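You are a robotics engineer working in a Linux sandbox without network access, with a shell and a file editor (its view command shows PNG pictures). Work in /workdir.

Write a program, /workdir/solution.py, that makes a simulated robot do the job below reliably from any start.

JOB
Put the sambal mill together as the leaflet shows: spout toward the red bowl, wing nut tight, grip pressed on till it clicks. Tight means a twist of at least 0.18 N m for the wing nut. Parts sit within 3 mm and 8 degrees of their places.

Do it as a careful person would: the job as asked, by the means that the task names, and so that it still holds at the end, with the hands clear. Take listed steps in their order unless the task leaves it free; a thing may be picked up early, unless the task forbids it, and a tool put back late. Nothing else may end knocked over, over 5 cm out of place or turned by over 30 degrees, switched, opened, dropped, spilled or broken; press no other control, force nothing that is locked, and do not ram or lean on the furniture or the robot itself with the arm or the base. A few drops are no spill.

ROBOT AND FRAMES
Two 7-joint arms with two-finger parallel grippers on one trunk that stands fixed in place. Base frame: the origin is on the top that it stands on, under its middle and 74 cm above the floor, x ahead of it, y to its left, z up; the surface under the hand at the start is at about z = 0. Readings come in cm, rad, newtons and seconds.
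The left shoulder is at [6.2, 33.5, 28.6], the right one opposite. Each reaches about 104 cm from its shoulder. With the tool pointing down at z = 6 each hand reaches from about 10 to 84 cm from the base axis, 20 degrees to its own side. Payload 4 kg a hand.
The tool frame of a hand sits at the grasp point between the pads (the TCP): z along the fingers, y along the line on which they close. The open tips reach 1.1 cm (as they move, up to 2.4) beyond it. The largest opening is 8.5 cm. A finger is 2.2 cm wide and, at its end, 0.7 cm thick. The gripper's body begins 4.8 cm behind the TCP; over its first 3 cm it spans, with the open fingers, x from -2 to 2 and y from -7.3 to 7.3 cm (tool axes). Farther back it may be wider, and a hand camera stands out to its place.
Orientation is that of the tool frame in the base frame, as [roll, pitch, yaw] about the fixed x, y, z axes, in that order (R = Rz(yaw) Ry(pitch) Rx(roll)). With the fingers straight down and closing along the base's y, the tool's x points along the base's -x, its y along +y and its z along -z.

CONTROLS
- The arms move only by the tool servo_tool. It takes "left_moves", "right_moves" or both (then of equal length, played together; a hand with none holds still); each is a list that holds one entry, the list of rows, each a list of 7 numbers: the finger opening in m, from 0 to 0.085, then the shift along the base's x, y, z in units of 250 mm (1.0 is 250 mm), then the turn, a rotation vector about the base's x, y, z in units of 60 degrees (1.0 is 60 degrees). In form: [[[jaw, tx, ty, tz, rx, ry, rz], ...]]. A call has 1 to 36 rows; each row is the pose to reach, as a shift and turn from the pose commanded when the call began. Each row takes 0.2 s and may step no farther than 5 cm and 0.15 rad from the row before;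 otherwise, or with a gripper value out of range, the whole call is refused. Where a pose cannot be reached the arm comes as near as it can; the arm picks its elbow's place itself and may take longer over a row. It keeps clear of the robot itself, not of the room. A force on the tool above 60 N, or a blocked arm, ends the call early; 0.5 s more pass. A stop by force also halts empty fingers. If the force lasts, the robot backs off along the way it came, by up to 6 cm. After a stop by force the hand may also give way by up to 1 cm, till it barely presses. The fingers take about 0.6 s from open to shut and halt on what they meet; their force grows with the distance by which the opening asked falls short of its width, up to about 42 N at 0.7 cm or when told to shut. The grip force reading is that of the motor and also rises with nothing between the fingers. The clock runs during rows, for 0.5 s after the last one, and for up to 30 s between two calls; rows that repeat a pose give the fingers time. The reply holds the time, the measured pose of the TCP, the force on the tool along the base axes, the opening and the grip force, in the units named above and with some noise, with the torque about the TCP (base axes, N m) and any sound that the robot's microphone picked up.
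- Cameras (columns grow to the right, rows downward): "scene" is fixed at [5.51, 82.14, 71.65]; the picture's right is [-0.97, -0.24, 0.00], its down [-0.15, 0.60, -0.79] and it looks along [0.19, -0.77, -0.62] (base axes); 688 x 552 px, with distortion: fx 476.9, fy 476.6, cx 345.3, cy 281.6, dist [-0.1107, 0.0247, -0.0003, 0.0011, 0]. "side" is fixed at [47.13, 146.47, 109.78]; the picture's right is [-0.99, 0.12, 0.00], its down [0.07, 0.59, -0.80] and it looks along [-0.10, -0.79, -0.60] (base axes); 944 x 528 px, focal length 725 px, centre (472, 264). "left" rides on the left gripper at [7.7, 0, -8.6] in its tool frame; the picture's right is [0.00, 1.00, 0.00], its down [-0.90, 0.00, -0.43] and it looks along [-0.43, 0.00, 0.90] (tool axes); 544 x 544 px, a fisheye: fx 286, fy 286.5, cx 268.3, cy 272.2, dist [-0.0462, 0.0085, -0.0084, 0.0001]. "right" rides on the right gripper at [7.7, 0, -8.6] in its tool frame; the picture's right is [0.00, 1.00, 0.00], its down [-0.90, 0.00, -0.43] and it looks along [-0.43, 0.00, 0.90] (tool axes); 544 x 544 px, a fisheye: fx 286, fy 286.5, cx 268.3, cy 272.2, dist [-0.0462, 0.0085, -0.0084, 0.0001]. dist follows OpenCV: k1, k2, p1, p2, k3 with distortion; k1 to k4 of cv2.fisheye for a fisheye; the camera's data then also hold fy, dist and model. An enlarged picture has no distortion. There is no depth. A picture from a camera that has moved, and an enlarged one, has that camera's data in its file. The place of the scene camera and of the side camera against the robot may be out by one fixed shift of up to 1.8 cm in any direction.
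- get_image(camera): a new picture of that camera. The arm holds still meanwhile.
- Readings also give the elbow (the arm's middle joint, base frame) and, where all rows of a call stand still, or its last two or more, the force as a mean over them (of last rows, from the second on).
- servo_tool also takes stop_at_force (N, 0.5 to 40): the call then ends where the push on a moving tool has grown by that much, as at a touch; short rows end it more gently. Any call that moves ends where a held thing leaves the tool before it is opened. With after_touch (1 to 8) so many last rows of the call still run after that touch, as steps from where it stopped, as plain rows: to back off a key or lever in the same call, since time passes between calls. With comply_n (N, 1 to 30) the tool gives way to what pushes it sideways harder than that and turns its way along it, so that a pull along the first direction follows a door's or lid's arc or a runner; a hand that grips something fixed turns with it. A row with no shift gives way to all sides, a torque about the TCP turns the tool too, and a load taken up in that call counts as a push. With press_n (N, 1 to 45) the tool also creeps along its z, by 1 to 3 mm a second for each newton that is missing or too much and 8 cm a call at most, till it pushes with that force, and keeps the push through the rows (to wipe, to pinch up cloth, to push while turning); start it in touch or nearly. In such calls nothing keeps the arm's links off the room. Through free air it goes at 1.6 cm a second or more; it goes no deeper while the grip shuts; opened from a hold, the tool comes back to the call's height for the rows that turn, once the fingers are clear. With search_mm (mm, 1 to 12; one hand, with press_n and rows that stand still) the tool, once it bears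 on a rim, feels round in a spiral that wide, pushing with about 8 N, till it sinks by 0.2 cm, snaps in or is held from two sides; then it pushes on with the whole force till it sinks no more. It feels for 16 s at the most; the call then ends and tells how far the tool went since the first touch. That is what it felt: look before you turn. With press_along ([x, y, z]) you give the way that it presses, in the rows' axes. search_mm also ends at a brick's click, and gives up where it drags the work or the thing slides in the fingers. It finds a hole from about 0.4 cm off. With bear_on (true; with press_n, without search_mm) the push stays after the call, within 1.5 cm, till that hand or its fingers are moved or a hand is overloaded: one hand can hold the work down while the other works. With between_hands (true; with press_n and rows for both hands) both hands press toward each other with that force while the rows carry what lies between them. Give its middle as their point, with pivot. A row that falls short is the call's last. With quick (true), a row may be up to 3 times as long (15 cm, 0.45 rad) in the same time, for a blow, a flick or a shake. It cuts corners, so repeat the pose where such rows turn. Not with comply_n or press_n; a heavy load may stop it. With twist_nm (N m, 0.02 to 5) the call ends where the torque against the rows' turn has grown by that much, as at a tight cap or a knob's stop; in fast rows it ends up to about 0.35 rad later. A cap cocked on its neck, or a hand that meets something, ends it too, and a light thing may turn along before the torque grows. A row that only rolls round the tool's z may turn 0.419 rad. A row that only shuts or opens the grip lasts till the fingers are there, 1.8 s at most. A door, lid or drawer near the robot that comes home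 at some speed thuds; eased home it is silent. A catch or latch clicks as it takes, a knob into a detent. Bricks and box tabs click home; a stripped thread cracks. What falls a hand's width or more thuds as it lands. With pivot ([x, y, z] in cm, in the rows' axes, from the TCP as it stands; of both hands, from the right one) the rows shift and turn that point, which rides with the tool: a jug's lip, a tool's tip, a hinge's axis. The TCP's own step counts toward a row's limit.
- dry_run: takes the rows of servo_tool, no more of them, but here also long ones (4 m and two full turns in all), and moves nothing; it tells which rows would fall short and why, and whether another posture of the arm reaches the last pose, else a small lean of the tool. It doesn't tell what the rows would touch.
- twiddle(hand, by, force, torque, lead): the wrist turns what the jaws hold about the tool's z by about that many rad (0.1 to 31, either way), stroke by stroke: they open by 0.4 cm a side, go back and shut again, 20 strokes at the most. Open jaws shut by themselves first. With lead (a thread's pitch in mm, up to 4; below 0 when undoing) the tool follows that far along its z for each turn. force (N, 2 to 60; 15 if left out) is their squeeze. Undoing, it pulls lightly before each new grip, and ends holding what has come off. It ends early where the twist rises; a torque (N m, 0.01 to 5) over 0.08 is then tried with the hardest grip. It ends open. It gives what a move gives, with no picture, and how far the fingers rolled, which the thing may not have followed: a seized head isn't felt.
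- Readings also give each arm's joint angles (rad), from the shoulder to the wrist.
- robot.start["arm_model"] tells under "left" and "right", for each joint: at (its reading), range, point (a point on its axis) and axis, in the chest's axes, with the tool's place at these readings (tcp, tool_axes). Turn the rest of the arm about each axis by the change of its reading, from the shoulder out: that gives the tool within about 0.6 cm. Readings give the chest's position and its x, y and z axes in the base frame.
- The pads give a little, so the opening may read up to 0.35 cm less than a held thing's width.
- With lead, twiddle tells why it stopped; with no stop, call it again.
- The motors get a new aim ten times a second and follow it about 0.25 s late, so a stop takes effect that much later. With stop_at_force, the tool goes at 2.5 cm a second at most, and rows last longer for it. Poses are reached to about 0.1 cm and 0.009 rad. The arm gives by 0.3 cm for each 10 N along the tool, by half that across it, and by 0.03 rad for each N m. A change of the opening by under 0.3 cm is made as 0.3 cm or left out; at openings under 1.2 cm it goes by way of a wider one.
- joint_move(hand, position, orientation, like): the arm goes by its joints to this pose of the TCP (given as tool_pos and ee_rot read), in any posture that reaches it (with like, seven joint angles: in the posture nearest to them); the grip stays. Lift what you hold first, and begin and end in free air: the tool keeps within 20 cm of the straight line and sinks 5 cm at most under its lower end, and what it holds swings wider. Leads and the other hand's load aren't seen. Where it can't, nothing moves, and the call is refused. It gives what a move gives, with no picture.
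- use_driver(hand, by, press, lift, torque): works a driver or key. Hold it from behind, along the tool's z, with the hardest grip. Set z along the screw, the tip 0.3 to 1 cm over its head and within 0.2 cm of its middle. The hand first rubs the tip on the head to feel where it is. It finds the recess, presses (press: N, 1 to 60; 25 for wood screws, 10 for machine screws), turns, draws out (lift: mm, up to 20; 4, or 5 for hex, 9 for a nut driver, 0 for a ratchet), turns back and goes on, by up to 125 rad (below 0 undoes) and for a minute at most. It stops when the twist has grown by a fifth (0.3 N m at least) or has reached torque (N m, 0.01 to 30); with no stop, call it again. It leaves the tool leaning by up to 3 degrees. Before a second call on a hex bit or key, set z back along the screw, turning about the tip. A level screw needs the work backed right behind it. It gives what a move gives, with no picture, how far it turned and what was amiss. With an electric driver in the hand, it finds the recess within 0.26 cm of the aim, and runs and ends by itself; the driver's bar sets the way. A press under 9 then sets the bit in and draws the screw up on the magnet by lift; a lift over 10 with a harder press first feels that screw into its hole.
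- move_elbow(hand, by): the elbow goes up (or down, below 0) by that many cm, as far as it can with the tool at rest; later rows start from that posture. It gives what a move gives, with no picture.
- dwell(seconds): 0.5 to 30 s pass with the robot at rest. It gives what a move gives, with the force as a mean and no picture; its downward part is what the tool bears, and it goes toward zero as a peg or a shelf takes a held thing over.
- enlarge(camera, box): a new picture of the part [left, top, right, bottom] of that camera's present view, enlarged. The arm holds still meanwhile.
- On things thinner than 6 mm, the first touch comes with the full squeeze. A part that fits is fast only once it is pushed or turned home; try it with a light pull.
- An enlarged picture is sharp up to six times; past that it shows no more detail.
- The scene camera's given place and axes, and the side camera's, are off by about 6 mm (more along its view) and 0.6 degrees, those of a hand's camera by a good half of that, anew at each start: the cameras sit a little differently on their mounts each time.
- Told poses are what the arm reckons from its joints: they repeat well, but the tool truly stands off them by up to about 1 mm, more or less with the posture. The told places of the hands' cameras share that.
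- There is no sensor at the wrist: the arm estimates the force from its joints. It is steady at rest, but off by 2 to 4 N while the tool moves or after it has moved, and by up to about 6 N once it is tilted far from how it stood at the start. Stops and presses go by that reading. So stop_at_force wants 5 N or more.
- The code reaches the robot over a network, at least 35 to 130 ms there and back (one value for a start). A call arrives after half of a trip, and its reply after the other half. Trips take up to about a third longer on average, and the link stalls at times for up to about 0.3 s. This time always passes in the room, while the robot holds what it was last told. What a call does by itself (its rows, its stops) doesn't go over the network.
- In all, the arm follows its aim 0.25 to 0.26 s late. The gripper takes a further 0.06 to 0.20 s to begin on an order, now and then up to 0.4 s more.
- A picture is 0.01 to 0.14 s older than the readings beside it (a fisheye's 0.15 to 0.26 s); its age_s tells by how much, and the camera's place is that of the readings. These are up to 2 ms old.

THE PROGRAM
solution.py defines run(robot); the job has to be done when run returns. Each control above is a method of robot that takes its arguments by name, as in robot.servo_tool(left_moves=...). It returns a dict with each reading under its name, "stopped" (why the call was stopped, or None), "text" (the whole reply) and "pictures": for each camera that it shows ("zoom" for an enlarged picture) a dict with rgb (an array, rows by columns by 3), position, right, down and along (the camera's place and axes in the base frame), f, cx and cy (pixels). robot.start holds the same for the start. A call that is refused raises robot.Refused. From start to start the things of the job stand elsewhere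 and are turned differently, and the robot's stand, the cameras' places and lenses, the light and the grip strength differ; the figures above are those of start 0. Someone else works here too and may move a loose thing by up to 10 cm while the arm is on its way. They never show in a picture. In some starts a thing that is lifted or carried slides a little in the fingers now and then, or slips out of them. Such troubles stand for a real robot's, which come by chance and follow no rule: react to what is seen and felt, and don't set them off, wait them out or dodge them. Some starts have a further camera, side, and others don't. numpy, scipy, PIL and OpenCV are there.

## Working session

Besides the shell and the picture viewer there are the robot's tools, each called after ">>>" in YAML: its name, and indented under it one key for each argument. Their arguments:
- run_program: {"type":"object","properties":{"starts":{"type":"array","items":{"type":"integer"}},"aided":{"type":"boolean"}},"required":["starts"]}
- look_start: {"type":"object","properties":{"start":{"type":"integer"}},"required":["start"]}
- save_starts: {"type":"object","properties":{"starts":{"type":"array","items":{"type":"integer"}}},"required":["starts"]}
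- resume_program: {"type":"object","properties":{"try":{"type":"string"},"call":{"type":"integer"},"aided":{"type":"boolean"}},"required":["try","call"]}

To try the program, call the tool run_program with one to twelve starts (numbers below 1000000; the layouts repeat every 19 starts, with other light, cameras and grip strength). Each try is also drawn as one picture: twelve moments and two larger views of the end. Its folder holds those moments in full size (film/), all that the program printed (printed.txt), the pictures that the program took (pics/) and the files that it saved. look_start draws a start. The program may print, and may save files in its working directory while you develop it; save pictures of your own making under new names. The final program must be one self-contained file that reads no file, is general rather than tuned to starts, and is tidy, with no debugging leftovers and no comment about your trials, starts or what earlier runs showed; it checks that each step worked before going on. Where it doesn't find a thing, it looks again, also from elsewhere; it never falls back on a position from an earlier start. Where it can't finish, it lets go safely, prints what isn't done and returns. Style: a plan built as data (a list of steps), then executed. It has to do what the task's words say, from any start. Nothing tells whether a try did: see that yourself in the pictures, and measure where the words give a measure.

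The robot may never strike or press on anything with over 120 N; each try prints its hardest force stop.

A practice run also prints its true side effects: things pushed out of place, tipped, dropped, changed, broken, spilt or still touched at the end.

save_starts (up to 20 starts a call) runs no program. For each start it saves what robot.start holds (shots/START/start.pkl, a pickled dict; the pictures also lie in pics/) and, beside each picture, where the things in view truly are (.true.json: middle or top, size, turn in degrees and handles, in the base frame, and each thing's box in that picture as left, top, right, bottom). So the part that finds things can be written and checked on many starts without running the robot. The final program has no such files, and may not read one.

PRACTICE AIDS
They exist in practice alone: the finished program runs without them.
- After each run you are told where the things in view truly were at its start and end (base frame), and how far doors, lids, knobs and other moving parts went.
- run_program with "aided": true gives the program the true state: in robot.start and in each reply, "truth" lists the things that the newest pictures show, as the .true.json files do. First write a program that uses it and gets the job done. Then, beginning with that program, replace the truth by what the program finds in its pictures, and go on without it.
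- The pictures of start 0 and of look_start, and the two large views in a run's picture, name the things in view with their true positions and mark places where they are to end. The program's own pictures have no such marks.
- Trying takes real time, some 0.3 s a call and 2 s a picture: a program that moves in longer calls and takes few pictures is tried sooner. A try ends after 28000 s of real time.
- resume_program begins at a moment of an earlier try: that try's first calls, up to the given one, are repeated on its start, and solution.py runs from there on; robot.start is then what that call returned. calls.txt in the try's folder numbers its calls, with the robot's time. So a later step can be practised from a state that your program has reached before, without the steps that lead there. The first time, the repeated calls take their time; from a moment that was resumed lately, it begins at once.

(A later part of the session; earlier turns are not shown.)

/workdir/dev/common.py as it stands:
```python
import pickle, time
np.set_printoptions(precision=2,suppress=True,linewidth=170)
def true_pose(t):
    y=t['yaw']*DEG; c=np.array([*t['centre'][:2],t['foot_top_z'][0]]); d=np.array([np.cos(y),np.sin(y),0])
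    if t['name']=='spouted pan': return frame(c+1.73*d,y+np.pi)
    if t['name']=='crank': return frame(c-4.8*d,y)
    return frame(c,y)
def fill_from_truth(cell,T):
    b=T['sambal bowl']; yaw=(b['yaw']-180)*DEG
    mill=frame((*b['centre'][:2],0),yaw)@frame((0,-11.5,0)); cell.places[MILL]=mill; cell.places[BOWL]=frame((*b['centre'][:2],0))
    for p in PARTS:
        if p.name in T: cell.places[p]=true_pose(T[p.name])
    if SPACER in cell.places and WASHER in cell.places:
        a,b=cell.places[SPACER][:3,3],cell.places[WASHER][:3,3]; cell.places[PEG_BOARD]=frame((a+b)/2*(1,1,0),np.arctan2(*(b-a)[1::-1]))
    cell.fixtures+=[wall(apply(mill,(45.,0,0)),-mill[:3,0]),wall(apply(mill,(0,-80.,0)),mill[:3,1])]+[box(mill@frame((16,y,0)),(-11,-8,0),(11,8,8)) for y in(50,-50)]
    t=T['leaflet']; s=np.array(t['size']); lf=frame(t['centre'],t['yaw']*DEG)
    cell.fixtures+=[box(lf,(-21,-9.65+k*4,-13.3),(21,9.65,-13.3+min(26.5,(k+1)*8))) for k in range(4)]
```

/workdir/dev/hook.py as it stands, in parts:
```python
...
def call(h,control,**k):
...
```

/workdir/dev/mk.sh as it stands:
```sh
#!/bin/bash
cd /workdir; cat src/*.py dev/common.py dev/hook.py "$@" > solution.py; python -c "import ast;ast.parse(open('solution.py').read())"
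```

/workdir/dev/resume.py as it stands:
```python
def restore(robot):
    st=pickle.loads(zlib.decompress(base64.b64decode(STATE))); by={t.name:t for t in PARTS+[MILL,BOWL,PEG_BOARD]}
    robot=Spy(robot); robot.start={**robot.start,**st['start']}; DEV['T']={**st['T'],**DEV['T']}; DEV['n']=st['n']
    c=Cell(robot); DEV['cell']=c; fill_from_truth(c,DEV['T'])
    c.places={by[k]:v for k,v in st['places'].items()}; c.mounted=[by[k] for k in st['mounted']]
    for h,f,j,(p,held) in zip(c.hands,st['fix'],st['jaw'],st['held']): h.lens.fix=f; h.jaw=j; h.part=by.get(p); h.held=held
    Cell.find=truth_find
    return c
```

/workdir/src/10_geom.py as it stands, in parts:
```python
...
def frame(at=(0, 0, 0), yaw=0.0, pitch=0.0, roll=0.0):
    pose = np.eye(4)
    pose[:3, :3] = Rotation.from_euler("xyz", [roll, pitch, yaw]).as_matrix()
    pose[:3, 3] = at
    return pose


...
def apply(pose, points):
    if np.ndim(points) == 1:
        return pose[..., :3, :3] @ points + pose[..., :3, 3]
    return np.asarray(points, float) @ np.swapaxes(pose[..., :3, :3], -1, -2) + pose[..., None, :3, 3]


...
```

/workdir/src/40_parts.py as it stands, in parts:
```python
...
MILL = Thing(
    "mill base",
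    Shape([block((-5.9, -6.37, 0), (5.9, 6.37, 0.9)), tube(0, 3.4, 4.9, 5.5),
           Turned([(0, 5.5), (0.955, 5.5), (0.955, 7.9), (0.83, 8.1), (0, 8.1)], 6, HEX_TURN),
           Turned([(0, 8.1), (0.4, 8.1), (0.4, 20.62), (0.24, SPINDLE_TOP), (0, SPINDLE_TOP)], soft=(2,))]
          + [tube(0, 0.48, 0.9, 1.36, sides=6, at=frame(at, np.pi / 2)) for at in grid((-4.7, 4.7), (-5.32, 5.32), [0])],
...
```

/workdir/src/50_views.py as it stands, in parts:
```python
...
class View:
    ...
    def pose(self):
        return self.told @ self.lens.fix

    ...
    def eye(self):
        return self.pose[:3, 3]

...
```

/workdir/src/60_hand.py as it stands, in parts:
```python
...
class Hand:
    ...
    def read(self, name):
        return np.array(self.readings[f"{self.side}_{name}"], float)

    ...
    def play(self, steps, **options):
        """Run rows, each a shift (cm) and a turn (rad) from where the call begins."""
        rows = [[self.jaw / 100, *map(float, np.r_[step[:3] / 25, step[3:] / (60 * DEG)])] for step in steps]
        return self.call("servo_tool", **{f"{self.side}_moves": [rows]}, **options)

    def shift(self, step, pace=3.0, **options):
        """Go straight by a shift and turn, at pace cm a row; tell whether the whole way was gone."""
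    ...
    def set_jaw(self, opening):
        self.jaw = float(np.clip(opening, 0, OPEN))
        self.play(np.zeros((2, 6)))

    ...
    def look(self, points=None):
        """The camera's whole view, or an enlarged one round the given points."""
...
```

>>> resume_program:
  try: "013_start0"
  call: 243
  aided: true

```text
start 0: the program ran to its end; ended at 582 s after 12 calls; force stops 0; side effects: none; picture: runs/015_start0/film.png
truly, at the start (base frame, cm): spouted pan middle [28.0, 28.4, 1.2], turned -167.0 degrees; lower burr middle [42.3, 17.4, 1.5], turned 106.0 degrees; brass spacer middle [18.4, -2.9, 1.9], turned -57.0 degrees; upper burr middle [34.2, -18.8, 4.7], turned 162.0 degrees; hopper middle [21.0, -29.3, 2.9], turned -156.0 degrees; crank middle [41.8, -24.9, 1.5], turned 89.0 degrees; nylon washer middle [21.5, -7.6, 2.1], turned -57.0 degrees; wing nut middle [17.8, 45.2, 1.0], turned -128.0 degrees; crank grip middle [16.9, 13.8, 2.9], turned 19.0 degrees; sambal bowl middle [29.0, 14.5, 2.1], turned 180.0 degrees; leaflet middle [59.7, 3.7, 13.3], turned -97.0 degrees
truly, at the end (base frame, cm): spouted pan middle [29.0, 4.9, 6.7], turned -90.0 degrees; lower burr middle [29.0, 2.9, 7.4], turned -150.0 degrees; upper burr middle [29.0, 3.1, 13.9], turned 91.0 degrees; hopper middle [29.1, 3.1, 13.7], turned -1.0 degrees; crank middle [29.1, -2.1, 18.2], turned -91.0 degrees; nylon washer middle [21.4, -7.5, 2.1], turned -57.0 degrees; wing nut middle [17.8, 45.2, 1.0], turned -128.0 degrees; crank grip middle [16.9, 13.8, 2.9], turned 19.0 degrees; peg board middle [19.9, -5.2, 1.0], turned -57.0 degrees; sambal bowl middle [29.0, 14.5, 2.1], turned 180.0 degrees; leaflet middle [59.7, 3.7, 13.3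], turned -97.0 degrees
506.1 [29.1, -2.1, 18.2] [14.6, 21.7] -91.0 [29.0, 3.1, 13.9] [9.2, 18.6]
518.7 [29.1, -2.1, 18.2] [14.6, 21.7] -91.0 [29.0, 3.1, 13.9] [9.2, 18.6]
531.3 [29.1, -2.1, 18.2] [14.6, 21.7] -91.0 [29.0, 3.1, 13.9] [9.2, 18.6]
544.0 [29.1, -2.1, 18.2] [14.6, 21.7] -91.0 [29.0, 3.1, 13.9] [9.2, 18.6]
556.6 [29.1, -2.1, 18.2] [14.6, 21.7] -91.0 [29.0, 3.1, 13.9] [9.2, 18.6]
569.2 [29.1, -2.1, 18.2] [14.6, 21.7] -91.0 [29.0, 3.1, 13.9] [9.2, 18.6]
```

View /workdir/runs/015_start0/seq.png

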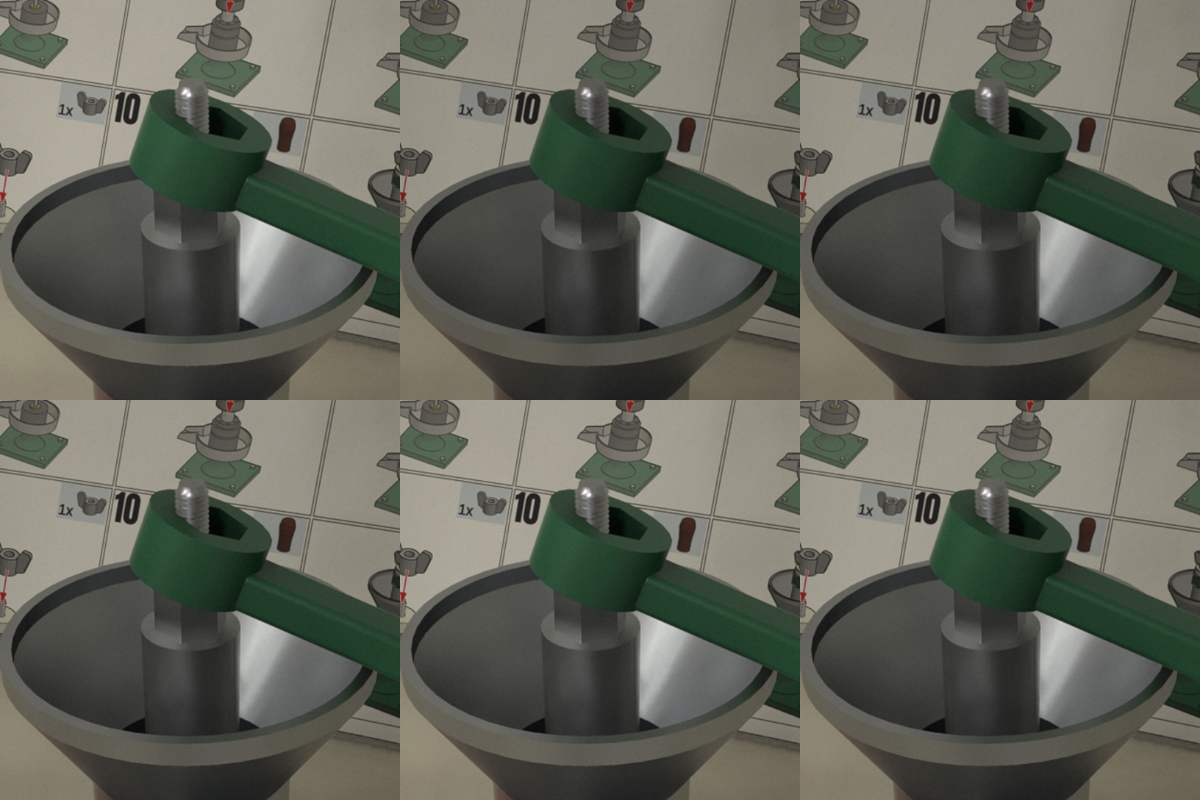

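```bash
cd /workdir; cat > dev/e4.py <<'EOF'
def run(robot):
    c=restore(robot); l,r=c.hands; vs=[]; l.jaw=0.4
    def snap(tag):
        v=r.look(apply(c.places[MILL]@frame((0,0,17.5)),np.vstack([np.eye(3),-np.eye(3)])*2)); t=DEV['T']['crank']
        print(tag,r.readings['clock'],t['centre'],t['foot_top_z'],t['yaw'],l.pose[:3,3],l.read('wrist_force'),l.read('moment'))
        vs.append(cv2.resize(v.rgb.astype(np.uint8),(400,400))[::-1,::-1,::-1])
    snap('held')
    l.play(np.zeros((8,6)),press_n=22); snap('pressed'); print(l.readings['text'][-300:])
    l.shift([0,0,.5],.1,stop_at_force=30); snap('eased')
    l.set_jaw(2.4); snap('open'); l.call('dwell',seconds=1); snap('1s');  l.call('dwell',seconds=5); snap('6s')
    cv2.imwrite('seq.png',np.vstack([np.hstack(vs[:3]),np.hstack(vs[3:])]))
EOF
dev/mk.sh dev/resume.py /tmp/st.py dev/e4.py; ls pics | head -20
```

```text
a.png
b.png
m_left_0.png
m_left_12.png
m_left_18.png
m_left_6.png
m_right_0.png
m_right_12.png
m_right_18.png
m_right_6.png
m_scene_0.png
m_scene_12.png
m_scene_18.png
m_scene_6.png
s.png
v
```

>>> resume_program:
  try: "013_start0"
  call: 239
  aided: true

```text
start 0: the program ran to its end; ended at 515 s after 11 calls; force stops 0; side effects: none; picture: runs/016_start0/film.png
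truly, at the start (base frame, cm): spouted pan middle [28.0, 28.4, 1.2], turned -167.0 degrees; lower burr middle [42.3, 17.4, 1.5], turned 106.0 degrees; brass spacer middle [18.4, -2.9, 1.9], turned -57.0 degrees; upper burr middle [34.2, -18.8, 4.7], turned 162.0 degrees; hopper middle [21.0, -29.3, 2.9], turned -156.0 degrees; crank middle [41.8, -24.9, 1.5], turned 89.0 degrees; nylon washer middle [21.5, -7.6, 2.1], turned -57.0 degrees; wing nut middle [17.8, 45.2, 1.0], turned -128.0 degrees; crank grip middle [16.9, 13.8, 2.9], turned 19.0 degrees; sambal bowl middle [29.0, 14.5, 2.1], turned 180.0 degrees; leaflet middle [59.7, 3.7, 13.3], turned -97.0 degrees
truly, at the end (base frame, cm): spouted pan middle [29.0, 4.9, 6.7], turned -90.0 degrees; lower burr middle [29.0, 2.9, 7.4], turned -150.0 degrees; brass spacer middle [29.0, 3.0, 8.9], turned 39.0 degrees; upper burr middle [29.0, 3.0, 13.9], turned 90.0 degrees; hopper middle [29.1, 3.1, 13.7], turned 0.0 degrees; crank middle [29.0, -2.1, 18.1], turned -90.0 degrees; nylon washer middle [21.4, -7.5, 2.1], turned -57.0 degrees; wing nut middle [17.8, 45.2, 1.0], turned -128.0 degrees; crank grip middle [16.9, 13.8, 2.9], turned 19.0 degrees; peg board middle [19.9, -5.2, 1.0], turned -57.0 degrees; sambal bowl middle [29.0, 14.5, 2.1], turned 180.0 degrees; leaflet middle [59.7, 3.7, 13.3], turned -97.0 degrees
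held 502.9 [29.0, -1.9, 20.1] [18.6, 21.6] -90.0 [29.06 -0.24 21.26] [ 0.7 -0.4  3.2] [0.09 0.12 0.14]
pressed 505.1 [29.1, -2.1, 18.0] [14.6, 21.4] -90.0 [29.03 -0.24 19.57] [-1.   2.9 11.1] [ 0.14 -0.02  0.23]
4
right_finger_force: 0.1
right_joint angles: [1.662, 0.042, -0.141, 2.059, 0.59, 1.101, 1.311]
right_elbow: [6.41, -31.3, 70.61]
left joints allow a turn about the tool's z of: [6.283, -1.222]
chest position: [-0.01, 0.0, 28.57]
chest axes: [[1.0, 0.0, 0.0001], [0.0, 1.0, 0.0], [-0.0001, 0.0, 1.0]]
eased 506.8 [29.0, -2.1, 18.1] [14.7, 21.4] -90.0 [29.02 -0.24 19.6 ] [0.3 0.7 0. ] [-0.18 -0.04  0.2 ]
open 508.1 [29.0, -2.1, 18.1] [14.8, 21.4] -90.0 [29.02 -0.24 19.6 ] [0.6 0.9 1.4] [-0.07 -0.05  0.21]
1s 509.7 [29.0, -2.1, 18.1] [14.8, 21.4] -90.0 [29.02 -0.24 19.6 ] [0.6 0.9 1.4] [-0.09 -0.04  0.21]
6s 515.3 [29.0, -2.1, 18.1] [14.8, 21.4] -90.0 [29.02 -0.24 19.6 ] [0.6 0.9 1.4] [-0.09 -0.04  0.21]
```

View /workdir/runs/016_start0/seq.png

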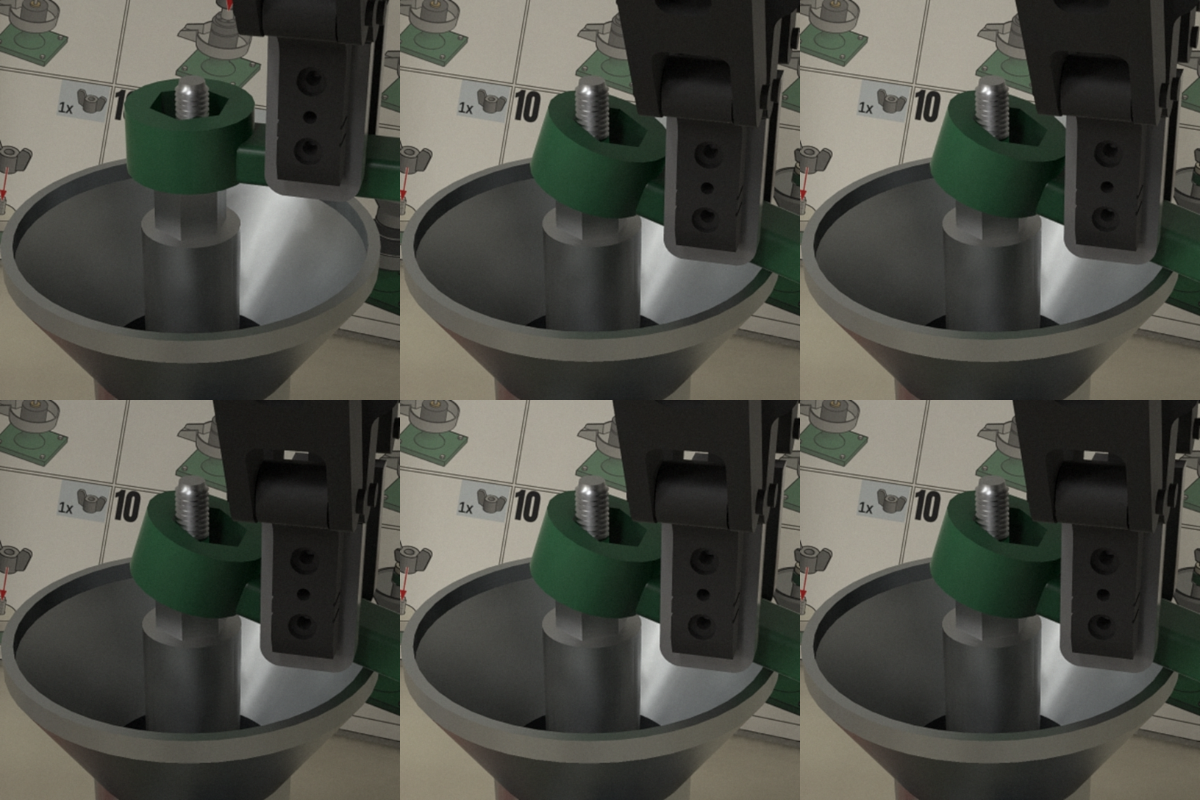

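```bash
cd /workdir/runs/013_start0; ls film pics | tail -22 | tr '\n' ' '; python - <<'EOF'
import cv2,glob,numpy as np
a=cv2.imread('ov243_leave_crank.jpg'); fs=sorted(glob.glob('film/*')); b=cv2.imread(fs[-1]); print(fs[-1],b.shape)
cv2.imwrite('/tmp/m.png',np.hstack([cv2.resize(a,(900,450)),cv2.resize(b,(int(b.shape[1]*450/b.shape[0]),450))]))
EOF
```

```text
246_zoom.json 246_zoom.png 251_zoom.json 251_zoom.png 254_zoom.json 254_zoom.png 258_zoom.json 258_zoom.png 261_zoom.json 261_zoom.png 272_zoom.json 272_zoom.png 273_zoom.json 273_zoom.png 275_zoom.json 275_zoom.png 276_zoom.json 276_zoom.png 282_zoom.json 282_zoom.png 283_zoom.json 283_zoom.png film/11_527s.png (400, 640, 3)
```

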